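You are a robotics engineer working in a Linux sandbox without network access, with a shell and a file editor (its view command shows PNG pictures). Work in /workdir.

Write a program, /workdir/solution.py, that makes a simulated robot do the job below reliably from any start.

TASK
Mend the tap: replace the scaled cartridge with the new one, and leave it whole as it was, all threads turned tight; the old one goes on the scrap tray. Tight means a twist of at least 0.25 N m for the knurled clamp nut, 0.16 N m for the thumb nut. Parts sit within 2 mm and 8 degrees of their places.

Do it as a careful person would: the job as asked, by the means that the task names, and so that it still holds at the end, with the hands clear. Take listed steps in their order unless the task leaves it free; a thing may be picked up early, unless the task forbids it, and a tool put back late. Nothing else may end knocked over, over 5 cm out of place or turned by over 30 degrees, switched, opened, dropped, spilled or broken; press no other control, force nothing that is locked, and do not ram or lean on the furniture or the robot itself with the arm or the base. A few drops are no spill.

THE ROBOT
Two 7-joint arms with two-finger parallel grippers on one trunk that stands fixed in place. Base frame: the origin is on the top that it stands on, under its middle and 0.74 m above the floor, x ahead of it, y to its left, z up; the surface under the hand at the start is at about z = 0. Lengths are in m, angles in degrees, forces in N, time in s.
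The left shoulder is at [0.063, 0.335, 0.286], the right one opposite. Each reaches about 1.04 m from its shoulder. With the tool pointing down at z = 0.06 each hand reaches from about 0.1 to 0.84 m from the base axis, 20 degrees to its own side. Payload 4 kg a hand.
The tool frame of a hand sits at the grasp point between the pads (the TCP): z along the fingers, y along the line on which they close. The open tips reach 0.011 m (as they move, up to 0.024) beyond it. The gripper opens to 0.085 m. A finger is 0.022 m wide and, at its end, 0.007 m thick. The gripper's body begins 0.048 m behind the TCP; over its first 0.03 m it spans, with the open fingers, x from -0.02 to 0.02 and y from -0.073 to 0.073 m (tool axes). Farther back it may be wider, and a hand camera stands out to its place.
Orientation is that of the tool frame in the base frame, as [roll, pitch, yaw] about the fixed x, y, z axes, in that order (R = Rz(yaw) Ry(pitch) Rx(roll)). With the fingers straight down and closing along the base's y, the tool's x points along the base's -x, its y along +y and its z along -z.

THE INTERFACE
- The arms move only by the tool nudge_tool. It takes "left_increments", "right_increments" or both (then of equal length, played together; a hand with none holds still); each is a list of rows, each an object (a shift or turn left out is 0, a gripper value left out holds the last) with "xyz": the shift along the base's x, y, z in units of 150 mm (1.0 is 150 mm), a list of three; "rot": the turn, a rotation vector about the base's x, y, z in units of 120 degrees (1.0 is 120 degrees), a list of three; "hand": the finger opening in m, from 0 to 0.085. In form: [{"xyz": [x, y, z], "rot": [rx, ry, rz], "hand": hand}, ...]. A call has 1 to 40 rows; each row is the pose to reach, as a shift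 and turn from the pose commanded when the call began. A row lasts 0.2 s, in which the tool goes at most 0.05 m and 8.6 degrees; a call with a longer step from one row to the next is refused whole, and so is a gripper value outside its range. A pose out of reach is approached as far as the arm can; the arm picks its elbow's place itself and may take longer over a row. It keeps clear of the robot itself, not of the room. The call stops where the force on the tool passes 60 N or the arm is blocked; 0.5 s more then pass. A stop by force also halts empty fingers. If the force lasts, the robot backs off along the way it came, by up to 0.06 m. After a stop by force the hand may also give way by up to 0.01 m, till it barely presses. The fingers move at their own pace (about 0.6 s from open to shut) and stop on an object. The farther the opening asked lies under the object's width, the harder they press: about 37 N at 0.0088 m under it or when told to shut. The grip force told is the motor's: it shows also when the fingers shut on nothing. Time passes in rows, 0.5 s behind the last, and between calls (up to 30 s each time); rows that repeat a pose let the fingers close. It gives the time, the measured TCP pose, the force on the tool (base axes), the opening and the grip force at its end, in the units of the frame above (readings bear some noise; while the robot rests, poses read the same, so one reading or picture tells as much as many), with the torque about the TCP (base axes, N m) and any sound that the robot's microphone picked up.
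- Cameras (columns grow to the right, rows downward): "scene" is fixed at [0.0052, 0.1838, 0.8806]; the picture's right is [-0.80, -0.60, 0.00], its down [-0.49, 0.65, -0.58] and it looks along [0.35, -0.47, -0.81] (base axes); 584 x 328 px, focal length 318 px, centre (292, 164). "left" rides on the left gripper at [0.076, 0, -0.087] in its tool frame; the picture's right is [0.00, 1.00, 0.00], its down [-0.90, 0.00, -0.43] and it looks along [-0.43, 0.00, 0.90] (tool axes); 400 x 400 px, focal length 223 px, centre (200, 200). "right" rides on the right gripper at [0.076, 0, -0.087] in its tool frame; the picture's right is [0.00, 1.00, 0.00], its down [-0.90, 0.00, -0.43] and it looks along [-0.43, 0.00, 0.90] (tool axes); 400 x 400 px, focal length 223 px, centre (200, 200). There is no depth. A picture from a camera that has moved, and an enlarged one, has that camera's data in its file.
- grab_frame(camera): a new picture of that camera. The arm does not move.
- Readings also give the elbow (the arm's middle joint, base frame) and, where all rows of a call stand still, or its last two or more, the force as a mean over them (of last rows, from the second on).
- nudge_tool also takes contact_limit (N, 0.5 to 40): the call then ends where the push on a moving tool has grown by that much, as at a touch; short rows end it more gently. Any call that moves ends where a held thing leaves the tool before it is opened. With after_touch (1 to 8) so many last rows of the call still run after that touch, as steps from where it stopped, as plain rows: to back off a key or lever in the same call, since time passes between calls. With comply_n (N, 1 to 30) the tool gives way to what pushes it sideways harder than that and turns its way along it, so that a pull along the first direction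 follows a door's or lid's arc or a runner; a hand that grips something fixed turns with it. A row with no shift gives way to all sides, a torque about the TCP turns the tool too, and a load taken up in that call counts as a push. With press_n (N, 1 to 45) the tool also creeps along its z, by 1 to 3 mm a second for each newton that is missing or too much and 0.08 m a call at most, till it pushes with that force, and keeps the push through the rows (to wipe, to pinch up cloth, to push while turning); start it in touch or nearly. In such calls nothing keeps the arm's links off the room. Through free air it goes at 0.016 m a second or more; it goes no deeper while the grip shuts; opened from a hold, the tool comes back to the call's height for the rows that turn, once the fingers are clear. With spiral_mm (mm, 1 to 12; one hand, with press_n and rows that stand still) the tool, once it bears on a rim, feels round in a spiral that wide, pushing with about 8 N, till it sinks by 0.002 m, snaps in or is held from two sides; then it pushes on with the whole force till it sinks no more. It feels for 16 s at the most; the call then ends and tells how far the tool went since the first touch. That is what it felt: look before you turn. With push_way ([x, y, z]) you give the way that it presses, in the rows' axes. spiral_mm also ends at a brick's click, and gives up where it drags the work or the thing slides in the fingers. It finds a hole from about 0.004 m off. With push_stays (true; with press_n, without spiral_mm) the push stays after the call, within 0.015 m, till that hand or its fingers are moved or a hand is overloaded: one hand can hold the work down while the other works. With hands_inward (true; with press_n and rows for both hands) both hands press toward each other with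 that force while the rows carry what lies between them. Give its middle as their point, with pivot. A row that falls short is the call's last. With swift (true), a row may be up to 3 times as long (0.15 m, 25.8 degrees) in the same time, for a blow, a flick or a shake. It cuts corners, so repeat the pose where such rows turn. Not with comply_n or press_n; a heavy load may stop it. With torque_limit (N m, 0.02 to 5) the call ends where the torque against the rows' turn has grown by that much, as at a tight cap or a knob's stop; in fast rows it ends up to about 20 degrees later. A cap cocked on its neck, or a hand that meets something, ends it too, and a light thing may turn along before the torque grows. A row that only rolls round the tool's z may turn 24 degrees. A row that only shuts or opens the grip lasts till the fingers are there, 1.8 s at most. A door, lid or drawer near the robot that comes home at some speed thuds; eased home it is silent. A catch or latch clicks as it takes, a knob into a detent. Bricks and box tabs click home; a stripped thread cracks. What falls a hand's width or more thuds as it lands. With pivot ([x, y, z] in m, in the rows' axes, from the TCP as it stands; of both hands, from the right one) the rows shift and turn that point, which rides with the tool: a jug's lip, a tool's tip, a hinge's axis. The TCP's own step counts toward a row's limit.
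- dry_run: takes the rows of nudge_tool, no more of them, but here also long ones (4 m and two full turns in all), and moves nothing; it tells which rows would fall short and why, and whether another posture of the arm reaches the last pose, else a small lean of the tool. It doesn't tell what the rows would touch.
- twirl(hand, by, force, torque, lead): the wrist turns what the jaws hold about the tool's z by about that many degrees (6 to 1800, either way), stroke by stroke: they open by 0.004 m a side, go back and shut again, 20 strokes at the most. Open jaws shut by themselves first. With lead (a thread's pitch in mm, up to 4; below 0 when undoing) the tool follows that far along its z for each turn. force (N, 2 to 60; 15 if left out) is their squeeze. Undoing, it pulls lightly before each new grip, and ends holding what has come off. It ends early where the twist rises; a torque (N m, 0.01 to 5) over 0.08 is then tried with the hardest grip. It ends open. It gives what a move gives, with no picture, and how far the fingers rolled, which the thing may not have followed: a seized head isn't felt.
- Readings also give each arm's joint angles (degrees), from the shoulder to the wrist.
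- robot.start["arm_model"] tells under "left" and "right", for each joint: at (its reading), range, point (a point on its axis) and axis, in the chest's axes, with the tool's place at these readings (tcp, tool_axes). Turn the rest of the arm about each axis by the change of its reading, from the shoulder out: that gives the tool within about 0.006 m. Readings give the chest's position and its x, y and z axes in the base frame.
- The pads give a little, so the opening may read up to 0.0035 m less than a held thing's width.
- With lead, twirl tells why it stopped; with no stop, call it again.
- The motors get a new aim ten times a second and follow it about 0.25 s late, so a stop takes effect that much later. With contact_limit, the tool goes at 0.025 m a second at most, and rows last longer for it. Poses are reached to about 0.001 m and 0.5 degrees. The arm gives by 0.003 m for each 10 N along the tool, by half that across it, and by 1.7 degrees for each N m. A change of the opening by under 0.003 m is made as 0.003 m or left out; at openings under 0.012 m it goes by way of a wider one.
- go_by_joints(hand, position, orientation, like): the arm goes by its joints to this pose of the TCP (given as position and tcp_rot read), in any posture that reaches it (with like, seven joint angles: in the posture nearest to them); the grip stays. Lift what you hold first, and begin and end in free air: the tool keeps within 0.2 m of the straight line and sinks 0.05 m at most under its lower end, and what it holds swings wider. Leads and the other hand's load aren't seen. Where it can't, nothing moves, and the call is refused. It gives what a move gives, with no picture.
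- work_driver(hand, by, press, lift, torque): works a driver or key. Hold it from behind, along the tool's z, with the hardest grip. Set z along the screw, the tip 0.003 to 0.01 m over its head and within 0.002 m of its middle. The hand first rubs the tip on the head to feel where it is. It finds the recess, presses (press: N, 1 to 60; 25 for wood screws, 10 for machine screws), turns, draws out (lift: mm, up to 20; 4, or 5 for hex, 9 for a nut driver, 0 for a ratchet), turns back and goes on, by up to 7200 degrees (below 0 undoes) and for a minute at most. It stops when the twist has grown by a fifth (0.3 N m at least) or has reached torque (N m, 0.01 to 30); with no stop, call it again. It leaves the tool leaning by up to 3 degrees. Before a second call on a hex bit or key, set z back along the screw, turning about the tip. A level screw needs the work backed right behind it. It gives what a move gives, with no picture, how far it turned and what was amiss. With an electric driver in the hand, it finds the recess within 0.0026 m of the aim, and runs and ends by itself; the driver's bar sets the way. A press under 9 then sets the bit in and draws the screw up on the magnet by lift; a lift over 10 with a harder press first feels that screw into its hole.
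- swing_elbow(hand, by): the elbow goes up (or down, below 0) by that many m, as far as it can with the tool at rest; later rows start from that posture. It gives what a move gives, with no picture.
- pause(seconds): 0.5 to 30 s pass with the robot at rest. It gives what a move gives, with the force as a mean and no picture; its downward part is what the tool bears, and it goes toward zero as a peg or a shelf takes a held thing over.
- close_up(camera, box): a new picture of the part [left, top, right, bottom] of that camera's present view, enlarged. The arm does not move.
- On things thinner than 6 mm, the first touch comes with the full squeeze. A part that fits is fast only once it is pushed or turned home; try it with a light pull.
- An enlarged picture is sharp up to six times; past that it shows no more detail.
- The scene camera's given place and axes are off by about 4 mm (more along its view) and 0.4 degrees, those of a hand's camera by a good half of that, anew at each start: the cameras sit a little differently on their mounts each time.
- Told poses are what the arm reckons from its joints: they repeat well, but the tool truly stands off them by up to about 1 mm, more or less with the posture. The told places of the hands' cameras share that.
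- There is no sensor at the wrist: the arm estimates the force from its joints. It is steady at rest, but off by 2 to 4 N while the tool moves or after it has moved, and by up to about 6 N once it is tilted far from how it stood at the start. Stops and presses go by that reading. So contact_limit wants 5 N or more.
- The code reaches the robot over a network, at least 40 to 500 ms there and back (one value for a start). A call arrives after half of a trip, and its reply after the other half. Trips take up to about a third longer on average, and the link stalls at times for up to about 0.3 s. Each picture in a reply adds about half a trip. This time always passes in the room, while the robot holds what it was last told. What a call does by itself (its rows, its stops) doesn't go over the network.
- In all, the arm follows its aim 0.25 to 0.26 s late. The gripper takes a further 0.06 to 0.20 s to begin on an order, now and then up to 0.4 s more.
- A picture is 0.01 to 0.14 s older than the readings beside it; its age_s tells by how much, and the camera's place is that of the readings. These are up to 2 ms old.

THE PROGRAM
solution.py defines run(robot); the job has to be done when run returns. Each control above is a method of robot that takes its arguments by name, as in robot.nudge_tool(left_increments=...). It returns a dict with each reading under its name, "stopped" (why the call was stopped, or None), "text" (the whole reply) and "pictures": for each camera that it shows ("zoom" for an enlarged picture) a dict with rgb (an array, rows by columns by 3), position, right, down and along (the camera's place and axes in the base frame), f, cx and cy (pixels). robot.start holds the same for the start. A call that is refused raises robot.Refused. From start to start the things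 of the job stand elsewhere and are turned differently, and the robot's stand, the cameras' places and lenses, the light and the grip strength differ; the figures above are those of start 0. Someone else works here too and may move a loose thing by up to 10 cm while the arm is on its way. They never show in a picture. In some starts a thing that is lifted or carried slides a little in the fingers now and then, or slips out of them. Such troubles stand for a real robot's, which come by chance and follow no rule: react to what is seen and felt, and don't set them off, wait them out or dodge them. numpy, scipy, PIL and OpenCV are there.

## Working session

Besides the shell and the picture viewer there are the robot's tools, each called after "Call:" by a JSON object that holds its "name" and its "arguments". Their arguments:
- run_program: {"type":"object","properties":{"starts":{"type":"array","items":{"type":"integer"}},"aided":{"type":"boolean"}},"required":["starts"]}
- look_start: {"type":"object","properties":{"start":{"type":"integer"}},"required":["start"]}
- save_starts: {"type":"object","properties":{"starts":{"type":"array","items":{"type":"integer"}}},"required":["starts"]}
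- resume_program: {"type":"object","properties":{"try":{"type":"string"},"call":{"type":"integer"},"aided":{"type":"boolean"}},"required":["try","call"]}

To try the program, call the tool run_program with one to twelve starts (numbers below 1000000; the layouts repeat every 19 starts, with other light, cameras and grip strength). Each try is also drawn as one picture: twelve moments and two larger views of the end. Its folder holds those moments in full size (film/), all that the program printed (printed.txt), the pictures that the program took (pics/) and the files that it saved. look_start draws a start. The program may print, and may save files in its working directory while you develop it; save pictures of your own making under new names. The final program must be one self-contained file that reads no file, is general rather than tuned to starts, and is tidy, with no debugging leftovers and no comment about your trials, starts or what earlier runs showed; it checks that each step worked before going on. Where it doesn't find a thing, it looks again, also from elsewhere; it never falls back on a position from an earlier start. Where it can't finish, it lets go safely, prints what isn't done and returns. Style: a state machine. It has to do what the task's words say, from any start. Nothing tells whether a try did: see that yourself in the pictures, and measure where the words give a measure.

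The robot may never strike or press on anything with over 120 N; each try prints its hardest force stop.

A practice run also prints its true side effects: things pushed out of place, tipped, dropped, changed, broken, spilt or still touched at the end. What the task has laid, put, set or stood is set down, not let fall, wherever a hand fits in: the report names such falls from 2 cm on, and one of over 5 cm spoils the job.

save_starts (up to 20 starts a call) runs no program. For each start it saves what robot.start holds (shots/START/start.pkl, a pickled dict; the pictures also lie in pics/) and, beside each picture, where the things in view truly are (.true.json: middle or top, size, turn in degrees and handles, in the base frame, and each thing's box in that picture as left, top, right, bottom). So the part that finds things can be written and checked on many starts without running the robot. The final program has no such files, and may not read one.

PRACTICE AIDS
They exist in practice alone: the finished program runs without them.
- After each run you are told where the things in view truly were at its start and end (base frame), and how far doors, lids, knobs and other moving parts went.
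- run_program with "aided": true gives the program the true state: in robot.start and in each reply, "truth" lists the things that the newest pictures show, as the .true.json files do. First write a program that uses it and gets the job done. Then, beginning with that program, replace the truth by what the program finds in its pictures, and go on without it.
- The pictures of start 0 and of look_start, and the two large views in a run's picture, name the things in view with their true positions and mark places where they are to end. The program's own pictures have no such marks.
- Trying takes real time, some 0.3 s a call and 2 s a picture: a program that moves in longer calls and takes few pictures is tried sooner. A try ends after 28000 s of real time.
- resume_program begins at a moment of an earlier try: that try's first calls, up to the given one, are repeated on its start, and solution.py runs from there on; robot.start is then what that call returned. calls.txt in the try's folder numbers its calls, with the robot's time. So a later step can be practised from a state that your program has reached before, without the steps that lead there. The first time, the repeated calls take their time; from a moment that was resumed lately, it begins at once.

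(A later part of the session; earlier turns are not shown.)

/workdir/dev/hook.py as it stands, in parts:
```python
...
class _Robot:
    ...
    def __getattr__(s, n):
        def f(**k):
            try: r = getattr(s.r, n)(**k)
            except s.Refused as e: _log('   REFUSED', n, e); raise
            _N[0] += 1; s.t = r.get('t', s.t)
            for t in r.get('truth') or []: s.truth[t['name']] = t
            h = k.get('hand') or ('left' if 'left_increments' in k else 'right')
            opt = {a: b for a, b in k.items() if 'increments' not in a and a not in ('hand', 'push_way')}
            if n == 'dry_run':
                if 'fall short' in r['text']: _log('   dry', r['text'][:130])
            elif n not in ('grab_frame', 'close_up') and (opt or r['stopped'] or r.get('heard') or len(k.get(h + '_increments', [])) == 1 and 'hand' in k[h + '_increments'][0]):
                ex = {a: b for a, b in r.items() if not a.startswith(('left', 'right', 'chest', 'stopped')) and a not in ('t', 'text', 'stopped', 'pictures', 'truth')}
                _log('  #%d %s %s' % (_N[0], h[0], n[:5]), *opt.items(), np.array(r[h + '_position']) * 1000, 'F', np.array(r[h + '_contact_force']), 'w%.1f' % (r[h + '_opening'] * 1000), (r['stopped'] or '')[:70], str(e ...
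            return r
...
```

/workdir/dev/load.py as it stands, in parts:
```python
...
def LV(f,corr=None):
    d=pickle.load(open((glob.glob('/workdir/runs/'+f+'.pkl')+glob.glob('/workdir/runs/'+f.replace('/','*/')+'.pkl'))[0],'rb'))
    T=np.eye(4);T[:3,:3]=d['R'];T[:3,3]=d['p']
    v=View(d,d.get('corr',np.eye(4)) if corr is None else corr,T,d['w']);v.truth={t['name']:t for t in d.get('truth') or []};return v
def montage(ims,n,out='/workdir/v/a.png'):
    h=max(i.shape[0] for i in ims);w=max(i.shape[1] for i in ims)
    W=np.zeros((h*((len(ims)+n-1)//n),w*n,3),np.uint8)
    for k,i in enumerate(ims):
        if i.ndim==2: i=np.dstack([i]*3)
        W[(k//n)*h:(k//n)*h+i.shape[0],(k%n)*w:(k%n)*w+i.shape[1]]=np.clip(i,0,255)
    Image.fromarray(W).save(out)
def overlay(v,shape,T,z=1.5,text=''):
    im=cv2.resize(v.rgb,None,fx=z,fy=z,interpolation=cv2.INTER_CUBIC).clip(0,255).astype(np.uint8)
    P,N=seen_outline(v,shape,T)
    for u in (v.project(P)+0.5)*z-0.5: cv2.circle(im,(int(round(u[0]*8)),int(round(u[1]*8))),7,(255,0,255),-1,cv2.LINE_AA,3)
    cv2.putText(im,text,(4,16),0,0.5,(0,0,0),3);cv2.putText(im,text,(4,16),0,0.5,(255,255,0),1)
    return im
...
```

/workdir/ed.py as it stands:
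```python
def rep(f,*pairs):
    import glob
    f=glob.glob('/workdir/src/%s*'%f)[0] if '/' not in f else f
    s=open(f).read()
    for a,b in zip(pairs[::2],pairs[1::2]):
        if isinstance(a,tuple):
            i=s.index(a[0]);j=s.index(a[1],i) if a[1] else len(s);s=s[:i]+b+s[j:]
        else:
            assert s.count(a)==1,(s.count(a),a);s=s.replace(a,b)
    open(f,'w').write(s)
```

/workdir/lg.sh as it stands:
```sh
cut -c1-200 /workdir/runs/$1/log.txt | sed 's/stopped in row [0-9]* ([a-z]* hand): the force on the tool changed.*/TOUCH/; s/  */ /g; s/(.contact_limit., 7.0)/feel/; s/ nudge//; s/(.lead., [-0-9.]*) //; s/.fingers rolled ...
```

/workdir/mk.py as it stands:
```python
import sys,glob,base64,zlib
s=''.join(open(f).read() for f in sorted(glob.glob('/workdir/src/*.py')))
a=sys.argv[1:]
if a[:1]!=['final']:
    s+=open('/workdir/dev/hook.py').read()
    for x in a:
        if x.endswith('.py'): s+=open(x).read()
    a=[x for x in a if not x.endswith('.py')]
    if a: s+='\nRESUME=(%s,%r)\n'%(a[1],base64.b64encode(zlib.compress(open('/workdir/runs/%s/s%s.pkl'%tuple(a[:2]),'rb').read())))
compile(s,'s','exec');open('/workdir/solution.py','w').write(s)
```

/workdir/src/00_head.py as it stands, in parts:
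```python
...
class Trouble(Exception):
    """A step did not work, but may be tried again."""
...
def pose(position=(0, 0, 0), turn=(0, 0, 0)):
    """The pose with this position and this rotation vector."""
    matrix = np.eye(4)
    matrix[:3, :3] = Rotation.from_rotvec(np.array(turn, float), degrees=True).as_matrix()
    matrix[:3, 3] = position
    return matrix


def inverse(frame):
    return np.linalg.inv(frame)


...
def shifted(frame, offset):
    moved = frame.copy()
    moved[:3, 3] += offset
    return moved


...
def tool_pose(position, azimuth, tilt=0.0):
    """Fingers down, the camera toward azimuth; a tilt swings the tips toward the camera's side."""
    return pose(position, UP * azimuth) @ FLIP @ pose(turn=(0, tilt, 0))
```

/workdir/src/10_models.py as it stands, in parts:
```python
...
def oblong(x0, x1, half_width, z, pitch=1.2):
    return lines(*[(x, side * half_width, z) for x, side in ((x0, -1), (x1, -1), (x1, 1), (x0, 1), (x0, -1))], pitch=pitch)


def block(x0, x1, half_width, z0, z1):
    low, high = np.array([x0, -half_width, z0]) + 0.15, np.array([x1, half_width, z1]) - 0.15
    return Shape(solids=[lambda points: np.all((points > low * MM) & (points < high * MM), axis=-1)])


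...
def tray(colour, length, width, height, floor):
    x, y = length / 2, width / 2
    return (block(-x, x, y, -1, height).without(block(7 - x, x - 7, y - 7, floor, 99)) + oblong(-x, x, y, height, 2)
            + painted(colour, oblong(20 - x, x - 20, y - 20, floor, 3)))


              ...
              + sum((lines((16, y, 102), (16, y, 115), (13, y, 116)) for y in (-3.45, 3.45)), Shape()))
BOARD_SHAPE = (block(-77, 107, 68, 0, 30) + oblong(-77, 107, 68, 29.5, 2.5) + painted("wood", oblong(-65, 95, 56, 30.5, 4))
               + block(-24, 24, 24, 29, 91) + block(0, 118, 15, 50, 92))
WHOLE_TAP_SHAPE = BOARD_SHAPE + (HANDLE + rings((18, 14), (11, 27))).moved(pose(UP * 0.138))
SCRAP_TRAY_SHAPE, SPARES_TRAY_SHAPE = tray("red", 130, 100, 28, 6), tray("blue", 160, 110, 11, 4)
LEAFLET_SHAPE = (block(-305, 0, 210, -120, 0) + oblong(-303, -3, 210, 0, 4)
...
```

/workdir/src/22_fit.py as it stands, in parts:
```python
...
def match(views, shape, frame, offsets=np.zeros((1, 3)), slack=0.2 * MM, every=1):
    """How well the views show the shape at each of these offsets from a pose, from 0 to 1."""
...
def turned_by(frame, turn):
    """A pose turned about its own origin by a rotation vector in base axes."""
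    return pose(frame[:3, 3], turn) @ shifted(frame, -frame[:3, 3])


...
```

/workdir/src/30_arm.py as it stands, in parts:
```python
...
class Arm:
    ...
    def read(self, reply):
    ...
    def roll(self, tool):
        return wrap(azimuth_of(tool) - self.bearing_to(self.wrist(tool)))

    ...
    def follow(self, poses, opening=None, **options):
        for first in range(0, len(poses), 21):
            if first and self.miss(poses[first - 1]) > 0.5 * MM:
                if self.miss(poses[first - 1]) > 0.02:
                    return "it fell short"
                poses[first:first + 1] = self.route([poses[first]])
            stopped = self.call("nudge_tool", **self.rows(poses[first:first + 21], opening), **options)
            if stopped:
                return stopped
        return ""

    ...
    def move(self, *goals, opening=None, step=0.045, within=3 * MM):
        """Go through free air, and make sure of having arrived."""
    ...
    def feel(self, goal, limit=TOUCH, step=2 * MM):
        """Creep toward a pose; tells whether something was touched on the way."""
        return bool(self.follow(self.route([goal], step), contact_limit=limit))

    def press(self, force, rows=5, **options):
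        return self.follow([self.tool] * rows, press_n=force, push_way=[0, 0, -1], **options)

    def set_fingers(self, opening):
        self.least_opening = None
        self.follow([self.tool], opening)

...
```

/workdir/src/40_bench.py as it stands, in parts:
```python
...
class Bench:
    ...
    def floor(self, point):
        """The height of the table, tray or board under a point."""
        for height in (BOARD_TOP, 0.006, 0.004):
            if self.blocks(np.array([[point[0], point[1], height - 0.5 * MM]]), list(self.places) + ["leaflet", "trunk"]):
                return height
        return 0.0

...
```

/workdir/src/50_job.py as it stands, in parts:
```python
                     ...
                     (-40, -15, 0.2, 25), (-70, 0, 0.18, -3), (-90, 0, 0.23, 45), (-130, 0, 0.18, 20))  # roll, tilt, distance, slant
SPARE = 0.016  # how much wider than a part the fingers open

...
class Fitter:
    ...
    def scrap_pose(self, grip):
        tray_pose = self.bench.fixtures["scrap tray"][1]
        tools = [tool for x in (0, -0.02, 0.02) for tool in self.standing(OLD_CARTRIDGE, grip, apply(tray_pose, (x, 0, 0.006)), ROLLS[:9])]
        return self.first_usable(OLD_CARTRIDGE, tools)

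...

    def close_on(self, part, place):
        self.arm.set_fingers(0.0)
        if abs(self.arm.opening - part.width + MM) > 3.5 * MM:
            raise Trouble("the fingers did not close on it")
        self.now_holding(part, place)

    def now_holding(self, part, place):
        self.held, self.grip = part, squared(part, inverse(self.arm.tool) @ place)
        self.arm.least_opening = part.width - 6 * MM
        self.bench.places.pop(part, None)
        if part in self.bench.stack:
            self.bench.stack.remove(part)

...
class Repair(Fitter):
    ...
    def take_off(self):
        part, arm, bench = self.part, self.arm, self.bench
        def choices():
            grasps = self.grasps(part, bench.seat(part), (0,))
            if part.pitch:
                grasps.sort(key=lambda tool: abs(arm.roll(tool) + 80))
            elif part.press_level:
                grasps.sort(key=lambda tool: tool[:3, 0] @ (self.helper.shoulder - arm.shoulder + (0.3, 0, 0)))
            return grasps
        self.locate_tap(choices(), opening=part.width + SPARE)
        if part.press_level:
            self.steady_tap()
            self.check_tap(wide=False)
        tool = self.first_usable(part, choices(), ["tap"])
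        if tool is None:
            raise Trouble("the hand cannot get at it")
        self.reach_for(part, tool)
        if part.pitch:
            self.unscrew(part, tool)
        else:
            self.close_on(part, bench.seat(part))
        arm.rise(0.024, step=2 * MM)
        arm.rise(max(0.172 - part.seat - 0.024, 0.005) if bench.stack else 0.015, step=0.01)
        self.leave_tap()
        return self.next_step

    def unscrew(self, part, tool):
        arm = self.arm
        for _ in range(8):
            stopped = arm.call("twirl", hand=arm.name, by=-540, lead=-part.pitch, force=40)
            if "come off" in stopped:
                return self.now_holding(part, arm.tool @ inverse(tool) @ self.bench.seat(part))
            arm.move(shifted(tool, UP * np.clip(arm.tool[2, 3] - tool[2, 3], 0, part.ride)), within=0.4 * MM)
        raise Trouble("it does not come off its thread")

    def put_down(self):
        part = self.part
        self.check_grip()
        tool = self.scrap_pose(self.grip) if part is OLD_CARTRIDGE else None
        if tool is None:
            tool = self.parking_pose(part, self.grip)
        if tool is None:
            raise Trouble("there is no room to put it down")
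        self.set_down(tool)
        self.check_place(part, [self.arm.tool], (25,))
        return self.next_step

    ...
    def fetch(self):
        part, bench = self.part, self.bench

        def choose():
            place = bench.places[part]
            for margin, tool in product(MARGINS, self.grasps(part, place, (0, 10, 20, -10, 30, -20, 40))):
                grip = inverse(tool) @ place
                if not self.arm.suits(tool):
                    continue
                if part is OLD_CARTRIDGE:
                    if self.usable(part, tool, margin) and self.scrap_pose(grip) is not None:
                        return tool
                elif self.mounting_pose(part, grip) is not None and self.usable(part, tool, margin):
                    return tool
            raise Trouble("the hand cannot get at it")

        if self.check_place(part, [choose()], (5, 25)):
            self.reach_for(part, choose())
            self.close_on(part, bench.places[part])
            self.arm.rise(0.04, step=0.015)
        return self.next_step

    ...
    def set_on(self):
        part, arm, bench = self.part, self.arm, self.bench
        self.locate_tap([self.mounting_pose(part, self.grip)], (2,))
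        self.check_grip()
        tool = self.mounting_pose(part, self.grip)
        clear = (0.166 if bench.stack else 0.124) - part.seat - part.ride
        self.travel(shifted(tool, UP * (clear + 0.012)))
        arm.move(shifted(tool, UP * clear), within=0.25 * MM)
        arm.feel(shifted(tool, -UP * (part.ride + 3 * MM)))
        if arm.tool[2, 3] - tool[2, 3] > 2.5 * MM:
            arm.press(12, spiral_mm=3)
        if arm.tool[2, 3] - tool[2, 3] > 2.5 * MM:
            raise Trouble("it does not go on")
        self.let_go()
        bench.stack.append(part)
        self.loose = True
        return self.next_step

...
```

```bash
cd /workdir && sh lg.sh 019_start0; ls runs; cat dev/m3.py | head -60
```

```text
== #0 t0 find_tap 
 find_tap hunt p[1, 2, 3] 0.49 [ 309.3 -138.3 0. ] y-179.2 l0.0 10.8s
 find_tap hunt p[1, 2, 3] 0.56 [ 467. -235.1 0. ] y179.5 l0.0 1.3s
== #11 t30 calibrate 
 calibrate camera_correction n9 [1.4 0.18 3.51] [-0.05 -0.11 -0.15] dots [ 280.65 -140.29 152.69] mis 0.11 0.1s
== #38 t54 chart 
 find_fixture hunt p[14, 15, 16] 0.33 [270.4 28.1 0. ] y-88.1 l0.0 3.6s
 find_fixture hunt p[14, 15, 16] 0.50 [ 252.4 -360.2 0. ] y-21.3 l0.0 2.8s
== #45 t66 search new cartridge
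 search hunt p[17] 0.57 [268.9 8. 4. ] y91.8 l0.0 4.4s
 search fit p[18, 19] 0.64 [268.1 7.9 3.9] y-177.5 l0.0 1.2s
== #54 t88 take_off thumb nut
 #57 l [ 308. -139.2 219.7] F [ 2.6 1.1 -1.3] w39.6 
 check_tap hunt p[20] 0.31 [ 304.6 -138.4 0.4] y180.0 l0.0 0.2s
 check_tap fit p[21] 0.51 [ 308.5 -140.3 0.4] y180.0 l0.0 0.9s
 #64 l feel [ 308.8 -140.1 179.1] F [ 2.4 0.5 -1.6] w39.6 
 #65 l twirl ('by', -540) ('force', 40) [ 308.8 -139.8 181.1] F [ 1.2 1.1 -0.5] w37.6 {-540.0, 'strokes': 5}
 #70 l twirl ('by', -540) ('force', 40) [ 308.5 -139.8 182.7] F [ 2.4 0.5 -1.9] w37.6 {-540.0, 'strokes': 4}
 #75 l twirl ('by', -540) ('force', 40) [ 308.9 -140.2 187.7] F [ 2.2 0.1 -0.3] w24.8 it has come off its thread and is still held {-460.0, 'strokes': 3}
== #77 t247 put_down thumb nut
 check_grip fit p[22] 0.51 [ 307.8 -139.5 190. ] y99.8 l0.6 0.2s
 grip [ 0. 0. 26.63] pitch -0.0 spin -37.4 -> [ 0. -0. 27.88] pitch -0.0 spin -37.4 True
 #83 l feel [415.2 39.6 27.9] F [1.3 2.1 0.2] w24.8 TOUCH
 #84 l [415.2 39.6 27.8] F [ 1.4 1.9 -0.5] w40.0 
 check_place fit p[23] 0.61 [415.1 39.4 0. ] y-77.4 l0.0 0.1s
== #88 t261 take_off lever
 check_tap hunt p[24] 0.39 [ 305.6 -140.2 0.4] y179.8 l0.0 0.2s
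 check_tap fit p[25] 0.39 [ 308.6 -140.1 0.4] y179.8 l0.0 1.1s
 #97 l feel [ 278.3 -140.4 168.2] F [ 1.9 2.1 -0.6] w34.0 
 #98 l [ 278.2 -140.3 168.3] F [ 1.9 2.1 -0.2] w19.2 
== #100 t276 put_down lever
 check_grip fit p[26] 0.72 [ 308.5 -140.4 172.4] y-179.9 l3.0 0.4s
 grip [35.25 0. 23.94] pitch -10.4 spin -180.0 -> [35.13 0.17 23.73] pitch -13.3 spin -179.8 True
 #105 l feel [ 95.7 -139.4 29.1] F [0. 1.9 0. ] w18.8 TOUCH
 #106 l [ 95.7 -139.4 29. ] F [ 0.2 1.7 -0.4] w34.0 
 check_place fit p[27] 0.64 [ 97.8 -173.8 3.1] y94.0 l10.0 0.4s
== #110 t287 take_off dome cover
 check_tap hunt p[28] 0.42 [ 305.1 -139.6 0.4] y-180.0 l0.0 0.2s
 check_tap fit p[29] 0.48 [ 308.7 -140. 0.4] y-180.0 l0.0 1.3s
 #119 r feel [ 318.9 -157.8 45.6] F [-1.6 1.8 0.4] w85.3 TOUCH
 #120 r ('press_n', 40) ('push_stays', True) [ 318.8 -157.7 45.3] F [-1.9 0.9 40.2] w85.6 
 check_tap fit p[30] 0.49 [ 308.7 -139.9 0.4] y-180.0 l0.0 1.2s
 #126 l feel [ 308.8 -140.2 135.6] F [ 2.5 2.6 -0.6] w64.0 
 #127 l [ 308.7 -140.2 136.5] F [1.6 2.8 3.1] w47.6 
 #128 l [ 308.7 -140.4 160.2] F [ 2.8 2.2 -1. ] w47.6 {'heard': 'pop'}
== #132 t327 put_down dome cover
 check_grip fit p[31] 0.63 [ 308.9 -140.1 171.6] y-180.0 l0.3 0.2s
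 grip [ 0.19 0. 34.11] pitch 0.1 spin 102.8 -> [ 0.19 0. 34.17] pitch 0.1 spin 102.8 True
 #137 l feel [404.7 135.4 34.8] F [ 2.8 1.2 -0.8] w47.6 TOUCH
 #138 l [404.7 135.4 34.8] F [ 2.9 1.2 -0.8] w63.3 
 check_place fit p[32] 0.58 [405. 135.2 0. ] y72.3 l0.0 0.1s
== #142 t339 take_off clamp nut
 check_tap hunt p[33] 0.38 [ 304.8 -141.7 0.4] y-179.7 l0.0 0.2s
 check_tap fit p[34] 0.65 [ 308.7 -140.4 0.4] y-179.7 l0.0 1.0s
 #151 l feel [ 308.9 -140.9 134.7] F [ 1.2 0.7 -0.5] w56.4 
 #152 l twirl ('by', -540) ('force', 40) [ 308.8 -139.9 138.1] F [ 3.3 2. -0.7] w60.0 {-540.0, 'strokes': 4}
 #156 l twirl ('by', -540) ('force', 40) [ 308.7 -140.3 141.3] F [ 2.1 0. -2.2] w60.0 {-540.0, 'strokes': 4}
 #161 l twirl ('by', -540) ('force', 40) [ 308.7 -140.1 143.8] F [ 1.2 1.1 -1.1] w59.6 it turns too hard, or the strokes slip, at about 0.78 N m {-293.0, 'strokes':
 #163 l twirl ('by', -540) ('force', 40) [ 310. -136.2 143.2] F [ 2.6 1. -1.6] w59.6 it turns too hard, or the strokes slip, at about 0.79 N m {-307.0, 'strokes':
 #167 l twirl ('by', -540) ('force', 40) [ 305.7 -132.4 143.7] F [ 2. 1.5 -2.1] w59.6 {-539.0, 'strokes': 7}
 #169 l twirl ('by', -540) ('force', 40) [ 305. -135.6 149.7] F [ 0.9 0.9 -1.9] w40.4 it has come off its thread and is still held {-280.0, 'strokes': 2}
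== #171 t640 put_down clamp nut
 check_grip fit p[35] 0.35 [ 306.2 -136.4 185.2] y100.1 l0.5 0.4s
 grip [ 0. 0. 26.64] pitch 0.0 spin -37.1 -> [ 0. 0. 26.25] pitch 0.0 spin -37.1 True
 #177 l feel [130. -20.2 27.5] F [ 1.1 1.8 -1.7] w40.4 TOUCH
 #178 l [130. -20.3 27.5] F [ 1. 1.3 -2. ] w56.4 
 check_place fit p[36] 0.67 [129.4 -20.1 0. ] y-76.8 l0.0 0.2s
== #182 t654 take_off scaled cartridge
 check_tap hunt p[37] 0.45 [ 303.1 -135.7 0.4] y-168.9 l0.0 0.2s
 check_tap fit p[38] 0.54 [ 305.9 -135.6 0.4] y-168.9 l0.0 0.6s
 #190 r feel [ 320. -150.9 45.2] F [-0.8 0.1 1. ] w85.3 TOUCH
 #191 r ('press_n', 40) ('push_stays', True) [ 320. -150.7 45. ] F [-2.1 -1.4 42. ] w85.6 
 check_tap fit p[39] 0.53 [ 305.9 -135.6 0.4] y-168.9 l0.0 0.6s
 #197 l feel [ 305.3 -135.4 142.5] F [-0.1 3.3 0.1] w41.3 
 #198 l [ 305.7 -135.8 142.4] F [ 1.6 1.7 -0.6] w24.8 
== #203 t691 put_down scaled cartridge
 check_grip fit p[40] 0.51 [ 305.6 -136.6 134.6] y-168.4 l2.6 0.3s
 grip [ 0.31 0. 46.01] pitch -0.1 spin 113.9 -> [-1.15 0.1 46.47] pitch 2.6 spin 114.4 True
 #209 l feel [ 233.8 -351.6 50.5] F [ 0.3 0.8 -2.6] w24.8 TOUCH
 #210 l [ 233.8 -351.6 50.5] F [ 0.2 1. -2.5] w41.6 
 check_place fit p[41] 0.53 [ 234. -353.7 6. ] y37.8 l0.0 0.4s
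== #214 t706 fetch new cartridge
 check_place fit p[42] 0.68 [268.5 8. 4. ] y-178.9 l0.0 0.5s
 #225 l feel [268.1 8.2 49.8] F [ 0.8 2. -1.4] w41.6 
 #226 l [268.2 7.9 50.3] F [ 1. 1.9 -1.4] w24.8 
== #227 t720 set_on new cartridge
 check_tap hunt p[43] 0.39 [ 303.7 -136.7 0.4] y-168.9 l0.0 0.2s
 check_tap fit p[44] 0.64 [ 306.2 -135.5 0.4] y-168.9 l0.0 0.2s
 check_grip fit p[45] 0.56 [257.4 -83.7 155.3] y-166.9 l0.4 0.5s
 grip [ 0.1 0. 46.3] pitch -0.0 spin -121.1 -> [-1.68 0.42 46.32] pitch -0.2 spin -119.3 True
 #239 l feel [ 307.3 -136.4 142.3] F [ 0.9 1. -1.7] w24.8 TOUCH
 #240 l [ 307.3 -136.4 142.2] F [ 0.8 1.1 -2.3] w41.3 
== #241 t734 fasten new cartridge
 #245 l feel [ 306.2 -135.5 154.2] F [0.9 1.3 0.5] w20.4 TOUCH
 #246 l ('press_n', 42) [ 305.5 -136.7 150.7] F [-6.5 12.9 40.5] w32.4 
 #247 l [ 306.3 -135.9 183.6] F [ 1. 0.5 -2.6] w20.0 stopped in row 4 (left hand): the held thing left the tool; the comman 
!! TROUBLE the left hand did not arrive. stopped in row 4 (left hand): the held thing left the tool; the commanded pose is now the measured one
Traceback (most recent call last):
<run_path>.Trouble: the left hand did not arrive. stopped in row 4 (left hand): the held thing left the tool; the commanded pose is now the measured one

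END cpu 44
002_start9
003_start0
004_start0
005_start0
006_start0
007_start0
008_start0
009_start0
010_start0
011_start0
012_start0
013_start1
013_start10
013_start11
013_start12
013_start2
013_start3
013_start4
013_start5
013_start6
013_start7
013_start8
013_start9
014_start0
015_start0
016_start0
016_start1
016_start2
016_start3
016_start5
016_start6
016_start8
016_start9
017_start0
018_start0
019_start0
020_start0
021_start0
exec(open('/workdir/dev/m1.py').read().split("ims=[]")[0])
from multiprocessing import Pool
N=lambda s,n:[s+str(k) for k in range(n)]
def thumb(r,hs,rt): return turned((r,0),(r,hs),(rt,14))+rings((r,0),(rt,14))+shoulder(r-0.1,hs,0.1)
def dome(r,rho,hc,rh,hh,hl):
    return turned((r,0),(r,hc),(r-rho*0.134,hc+rho/2),(r-rho/2,hc+rho*.866),(rh,max(hh,hc+rho*.87)),bore=((21,31),(rh,31.1)))+rings((r,0),(rh,hh),(rh,hl))+shoulder(r-rho,hc,rho)
def clamp(r,hs,rt,rh,hl): return turned((r,0),(r,hs),(rt,25),bore=((16.5,hl-.1),(rh,hl)))+rings((r,0),(rt,25),(rh,25),(rh,hl))+shoulder(r-0.1,hs,0.1)
def new(r,h,rn,hn,q,hq,kx,kw,kh,b0,b1):
    return (turned((r,1),(r,h))+turned((rn,h),(rn,hn))+turned((2.5,hq),(2.5,63),(1.5,64))+rings((r,1),(r,h),(rn,h),(rn,hn),(1.5,64),(r,b0),(r,b1))
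      +block(-q,q,q,hn,hq)+oblong(-q,q,q,hq,.7)+oblong(-q,q,q,hn,.7)+sum((lines((x,y,hn),(x,y,hq)) for x,y in product((-q,q),repeat=2)),Shape())
      +block(12,kx,kw,2,kh)+oblong(12.3,kx,kw,kh,.6)+lines((kx,-kw,6),(kx,-kw,kh),pitch=.7)+lines((kx,kw,6),(kx,kw,kh),pitch=.7))
def seat(r,h,rc,ro,ri,rb,hb,w):
    return ((turned((r,85),(r,h),bore=((13,0),))+turned((rc,h),(rc,114.5),(ro,116),bore=((rb,hb),(ri,116)))+rings((r,h),(ro,116),(ri,116),(rb,hb))).without(block(10,18,w+.2,95,120))
       +lines((16,-w,h),(16,-w,115),(13,-w,116))+lines((16,w,h),(16,w,115),(13,w,116)))
def lever(r,hs,rt,q,dx,dz,L,w,hz,sl):
    H=(block(17,L,w,-8,0)+lines((19,-w,-2),(L,-w,-2))+lines((19,w,-2),(L,w,-2))+lines((L,-7,-1),(L,7,-1))).moved(pose((0,0,hz*MM),(0,-sl,0)))
    return (turned((r,0),(r,hs),(rt,14)).without(block(-q-.3,q+.3,q+.3,-1,15))+H+rings((r,0),(r,hs),(rt,14))+oblong(-q,q,q,14,.6)
       +sum((ring(2.5,0.1).moved(pose(np.array([dx,y,dz])*MM,(0,-sl,0))) for y in (-4.03,4.03)),Shape()))
J={'thumb':(thumb,[12.3,11.8,10.5],N('thumb',4),(.4,.02,-.0004),180,0,FREE[:3]),
'dome':(dome,[24,9,26.5,9.7,35.5,32],N('dome',5),(.4,-.05,-.0004),180,0,FREE[:2]),
'clamp':(clamp,[20.2,23,18.7,9.4,22],N('clamp',4),(.36,.1987,-.0004),180,0,FREE[:3]),
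'new':(new,[12.5,34,9,42,4,55,15.6,2.5,19.5,4,7],N('new',4),(.2685,.008,.0036),183,0,FREE[[0,1,2,5]]),
'seat':(seat,[23.5,102,16.4,15.7,13.5,12.9,114.4,3.5],N('seat',4),(.3088,-.139,0),180,0,FREE[[0,1,2,5]]),
'lever':(lever,[19.5,12,18,4.7,27.3,14.2,92.5,9,11.4,6],N('lever',4)+N('hub',2),(.4154,.1288,.0028),180,10.3,FREE)}
def job(k):
    f,x,fs,p,yaw,tl,fr=J[k];x=np.array(x,float);V=[LV('015/'+n,C) for n in fs]
    T=pose(p,UP*yaw)@pose(turn=(0,tl,0))
    for it in range(3):
        s,T=refine(V,f(*x),T,fr);Ts=[refine([v],f(*x),T,SLIDE)[1] for v in V]
        sc=lambda x:(lambda sh:np.mean([match(v,sh,t,slack=0.1*MM,most=2000)[0] for v,t in zip(V,Ts)]))(f(*x))
        for i in range(len(x)):
            c=[x+np.eye(len(x))[i]*d for d in np.array([0,-1,1,-2,2,-4,4,-3,3])*(0.3,0.15,0.07)[it]]
            x=max(c,key=sc)
    print(k,round(sc(x),3),dict(zip(f.__code__.co_varnames,x.round(2).tolist())),desc(T))
    return [overlay(V[i],f(*x),Ts[i],1.3) for i in {'thumb':(0,),'dome':(0,3),'clamp':(1,),'new':(0,),'seat':(1,),'lever':(2,4)}[k]]
montage(sum(Pool(6).map(job,list(J)),[]),4)
```

View /workdir/start0/pics/000_scene.png

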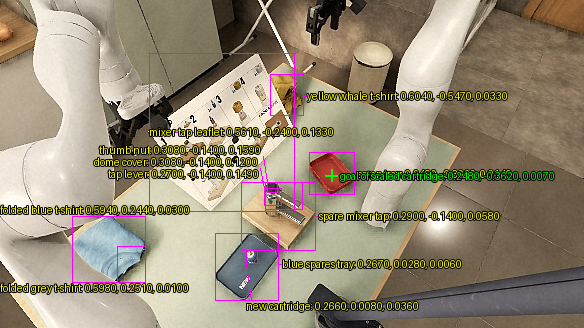

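```bash
cd /workdir && cat > dev/m4.py <<'E'
exec(open('/workdir/dev/load.py').read())
V=[LV('019_start0/p%d'%n) for n in (20,24,28,33,14,15,16)]
T=pose((.3086,-.1402,0.0004),UP*180)
def board(x0,x1,w,z): return (block(x0,x1,w,0,z+.5)+oblong(x0,x1,w,z,2.5)+block(-24,24,24,29,91)+block(0,118,15,50,92))
x=np.array([-74.5,105,67,29.5])
for it in range(3):
  for i in range(4):
    c=[x+np.eye(4)[i]*d for d in np.arange(-4,4.1,.25)]
    s=[np.mean([match([v],board(*y),T)[0] for v in V]) for y in c]
    x=c[np.argmax(s)]
    if it==2: print(i,x[i],np.round(s[::2],2))
print(x)
montage([overlay(v,board(*x),T,1.3) for v in V[:3]],3)
E
python dev/m4.py; python -c "
import json;[print(t) for t in json.load(open('/workdir/shots/0/pics/000_scene.true.json'))]" 2>&1 | cut -c1-250 | head -20
```

```text
0 -73.75 [0.44 0.45 0.46 0.47 0.48 0.5  0.52 0.53 0.53 0.52 0.5  0.48 0.46 0.44 0.42 0.41 0.4 ]
1 103.0 [0.46 0.47 0.48 0.48 0.5  0.51 0.52 0.53 0.53 0.53 0.52 0.51 0.5  0.49 0.48 0.47 0.46]
2 65.75 [0.28 0.31 0.34 0.37 0.41 0.45 0.49 0.52 0.53 0.53 0.51 0.49 0.46 0.43 0.4  0.38 0.34]
3 28.5 [0.46 0.47 0.48 0.5  0.51 0.52 0.53 0.53 0.53 0.53 0.53 0.52 0.51 0.49 0.48 0.46 0.44]
[-73.75 103.    65.75  28.5 ]
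time_s
things
```

View /workdir/v/a.png

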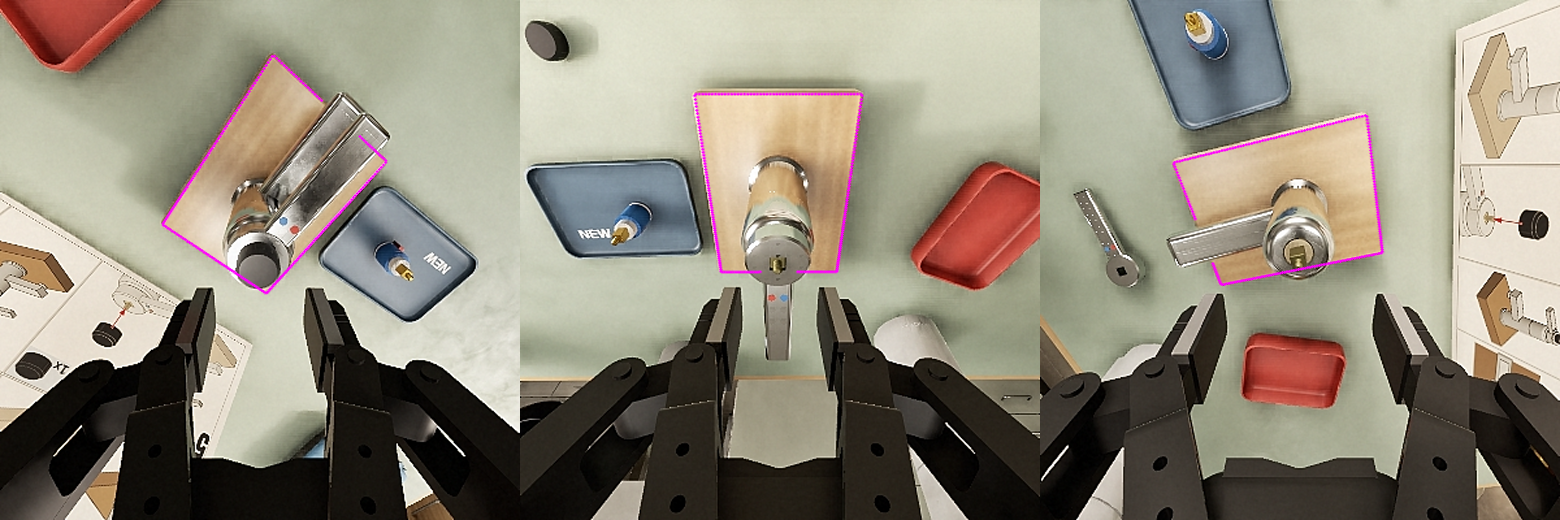

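```bash
cd /workdir && cat > /tmp/e.py <<'E'
import sys; sys.path.insert(0,'/workdir')
from ed import rep
rep('10','block(-77, 107, 68, 0, 30) + oblong(-77, 107, 68, 29.5, 2.5)','block(-75, 105, 67.5, 0, 30) + oblong(-73.7, 103, 65.7, 29.7, 2.5)',
 'tray("red", 130, 100, 28, 6)','tray("red", 130, 100, 28, 4)')
rep('40','(BOARD_TOP, 0.006, 0.004)','(BOARD_TOP, 0.004)')
rep('50','(x, 0, 0.006)','(x, 0, 0.004)',
 'abs(arm.roll(tool) + 80)','abs(arm.roll(tool) + STROKE / 2)',
 ('    def unscrew(self','    def put_down'),'''    def unscrew(self, part, tool):
        """Turn a nut back stroke by stroke, until a light pull takes it along."""
        arm, seat = self.arm, self.bench.seat(part)
        for stroke in range(16):
            risen = UP * min(stroke * STROKE / 360 * part.pitch * MM, part.ride)
            arm.move(shifted(tool, risen), within=0.4 * MM)
            self.close_on(part)
            turns = [shifted(turned_by(arm.tool, UP * angle), UP * angle / 360 * part.pitch * MM)
                     for angle in np.linspace(0, STROKE, 31)[1:]]
            if arm.follow(turns, torque_limit=0.7):
                raise Trouble("it turns too hard")
            if not arm.feel(shifted(turns[-1], UP * 8 * MM), step=0.8 * MM) and arm.force[2] > -8:
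                return self.now_holding(part, arm.tool @ inverse(tool) @ seat)
            arm.move(turns[-1])
            arm.set_fingers(part.width + SPARE)
        raise Trouble("it does not come off its thread")

''',
 '''    def close_on(self, part, place):
        self.arm.set_fingers(0.0)
        if abs(self.arm.opening - part.width + MM) > 3.5 * MM:
            raise Trouble("the fingers did not close on it")
        self.now_holding(part, place)
''','''    def close_on(self, part):
        self.arm.set_fingers(0.0)
        if abs(self.arm.opening - part.width + MM) > 3.5 * MM:
            raise Trouble("the fingers did not close on it")
''',
 '            self.close_on(part, bench.seat(part))\n','            self.close_on(part)\n            self.now_holding(part, bench.seat(part))\n',
 '            self.close_on(part, bench.places[part])\n','            self.close_on(part)\n            self.now_holding(part, bench.places[part])\n',
 'SPARE = 0.016','STROKE = 240.0  # of the wrist, to undo a nut\nSPARE = 0.016',
 '        elif part.press_level:\n            tool = tool_pose(apply','        elif part is DOME:\n            tool = tool_pose(apply',
 '''            raise Trouble("it does not go on")
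''','''            raise Trouble("it does not go on")
        if part.press_level:
            arm.press(15)
''')
rep('30','''        for first in range(0, len(poses), 21):''','''        size = len(poses) if len(poses) <= 32 else 21
        for first in range(0, len(poses), size):''','poses[first:first + 21]','poses[first:first + size]')
rep('dev/hook.py',"'F', np.array(r[h + '_contact_force']),","'F', np.array(r[h + '_contact_force']), 'M%.2f' % r[h + '_moment'][2],")
E
python /tmp/e.py && python mk.py 019_start0 54
```

```text
(no output)
```

Call:
{"name": "resume_program", "arguments": {"try": "019_start0", "call": 54, "aided": true}}

```text
start 0: the program ran to its end; ended at 88 s after 0 calls; force stops 0; side effects: none; picture: runs/022_start0/film.png
truly, at the start (base frame, m): new cartridge middle [0.266, 0.008, 0.036], turned -88.0 degrees; tap lever middle [0.27, -0.14, 0.149], turned -90.0 degrees; dome cover middle [0.308, -0.14, 0.12], turned -90.0 degrees; thumb nut middle [0.308, -0.14, 0.159], turned -90.0 degrees; scrap tray middle [0.248, -0.362, 0.014], turned -21.0 degrees; mixer tap leaflet middle [0.561, -0.24, 0.133], turned -91.0 degrees; folded blue t-shirt middle [0.594, 0.244, 0.03], turned 91.0 degrees; folded grey t-shirt middle [0.598, 0.251, 0.01], turned 89.0 degrees; spare mixer tap middle [0.29, -0.14, 0.058], turned -90.0 degrees; blue spares tray middle [0.267, 0.028, 0.006], turned -88.0 degrees; yellow whale t-shirt middle [0.604, -0.547, 0.033], its own corners (two of the hem, then the upper outer ends) [[0.692, -0.512, 0.013], [0.61, -0.507, 0.002], [0.527, -0.479, 0.004], [0.639, -0.639, 0.001]], the middle of its top edge [0.523, -0.585, 0.006], 21% lying open
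truly, at the end (base frame, m): new cartridge middle [0.266, 0.008, 0.036], turned -88.0 degrees; tap lever middle [0.27, -0.14, 0.149], turned -90.0 degrees; dome cover middle [0.308, -0.14, 0.12], turned -90.0 degrees; thumb nut middle [0.308, -0.14, 0.159], turned -90.0 degrees; scrap tray middle [0.248, -0.362, 0.014], turned -21.0 degrees; blue spares tray middle [0.267, 0.028, 0.006], turned -88.0 degrees; spare mixer tap middle [0.29, -0.14, 0.058], turned -90.0 degrees; mixer tap leaflet middle [0.561, -0.24, 0.133], turned -91.0 degrees; folded blue t-shirt middle [0.594, 0.244, 0.03], turned 91.0 degrees; folded grey t-shirt middle [0.598, 0.251, 0.01], turned 89.0 degrees
Traceback (most recent call last):
  File "solution.py", line 1472, in run
    try: j.run()
         ~~~~~^^
  File "solution.py", line 1145, in run
    state = state()
  File "solution.py", line 1451, in g
    _P(open('s%d.pkl' % _N[0], 'wb')).dump((name, s.__dict__, s.bench.__dict__, [s.arm.__dict__, s.helper.__dict__]))
    ~~~~~~~~~~~~~~~~~~~~~~~~~~~~~~~~~~~~~~^^^^^^^^^^^^^^^^^^^^^^^^^^^^^^^^^^^^^^^^^^^^^^^^^^^^^^^^^^^^^^^^^^^^^^^^^^^
_pickle.PicklingError: Can't pickle <class '<run_path>.Repair'>: import of module '<run_path>' failed
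```

```bash
cd /workdir && python -c "
from ed import rep
rep('dev/hook.py','(name, s.__dict__,','(name, {k: v for k, v in s.__dict__.items() if not callable(v)},')" && python mk.py 019_start0 54
```

```text
(no output)
```

Call:
{"name": "resume_program", "arguments": {"try": "019_start0", "call": 54, "aided": true}}

```text
start 0: the program ran to its end; ended at 725 s after 371 calls; force stops 0; side effects: none; picture: runs/023_start0/film.png
truly, at the start (base frame, m): new cartridge middle [0.266, 0.008, 0.036], turned -88.0 degrees; tap lever middle [0.27, -0.14, 0.149], turned -90.0 degrees; dome cover middle [0.308, -0.14, 0.12], turned -90.0 degrees; thumb nut middle [0.308, -0.14, 0.159], turned -90.0 degrees; scrap tray middle [0.248, -0.362, 0.014], turned -21.0 degrees; mixer tap leaflet middle [0.561, -0.24, 0.133], turned -91.0 degrees; folded blue t-shirt middle [0.594, 0.244, 0.03], turned 91.0 degrees; folded grey t-shirt middle [0.598, 0.251, 0.01], turned 89.0 degrees; spare mixer tap middle [0.29, -0.14, 0.058], turned -90.0 degrees; blue spares tray middle [0.267, 0.028, 0.006], turned -88.0 degrees; yellow whale t-shirt middle [0.604, -0.547, 0.033], its own corners (two of the hem, then the upper outer ends) [[0.692, -0.512, 0.013], [0.61, -0.507, 0.002], [0.527, -0.479, 0.004], [0.639, -0.639, 0.001]], the middle of its top edge [0.523, -0.585, 0.006], 21% lying open
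truly, at the end (base frame, m): new cartridge middle [0.307, -0.14, 0.128], turned -90.0 degrees; tap lever middle [0.094, -0.135, 0.007], turned -176.0 degrees; knurled clamp nut middle [0.308, -0.14, 0.12], turned -14.0 degrees; dome cover middle [0.308, -0.14, 0.12], turned -150.0 degrees; thumb nut middle [0.415, 0.04, 0.007], turned 174.0 degrees; scaled cartridge middle [0.254, -0.36, 0.036], turned 98.0 degrees; scrap tray middle [0.248, -0.362, 0.014], turned -21.0 degrees; spare mixer tap middle [0.291, -0.14, 0.058], turned -90.0 degrees; blue spares tray middle [0.267, 0.028, 0.006], turned -88.0 degrees; mixer tap leaflet middle [0.561, -0.24, 0.133], turned -91.0 degrees
!! 425 ['fasten'] dome cover the left hand did not arrive. stopped in row 4 (left hand): the held thing left the tool; the commanded pose is now the measured one

    try: j.run()
         ~~~~~^^
  File "solution.py", line 1145, in run
    state = state()
  File "solution.py", line 1452, in g
    return f(s)
  File "solution.py", line 1372, in fasten
    arm.rise(0.055, step=0.015)
    ~~~~~~~~^^^^^^^^^^^^^^^^^^^
  File "solution.py", line 743, in rise
    self.move(shifted(self.tool, UP * height), step=step, within=0.02)
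    ~~~~~~~~~^^^^^^^^^^^^^^^^^^^^^^^^^^^^^^^^^^^^^^^^^^^^^^^^^^^^^^^^^
  File "solution.py", line 740, in move
    raise Trouble(f"the {self.name} hand did not arrive. {stopped}")
<run_path>.Trouble: the left hand did not arrive. stopped in row 4 (left hand): the held thing left the tool; the commanded pose is now the measured one
```

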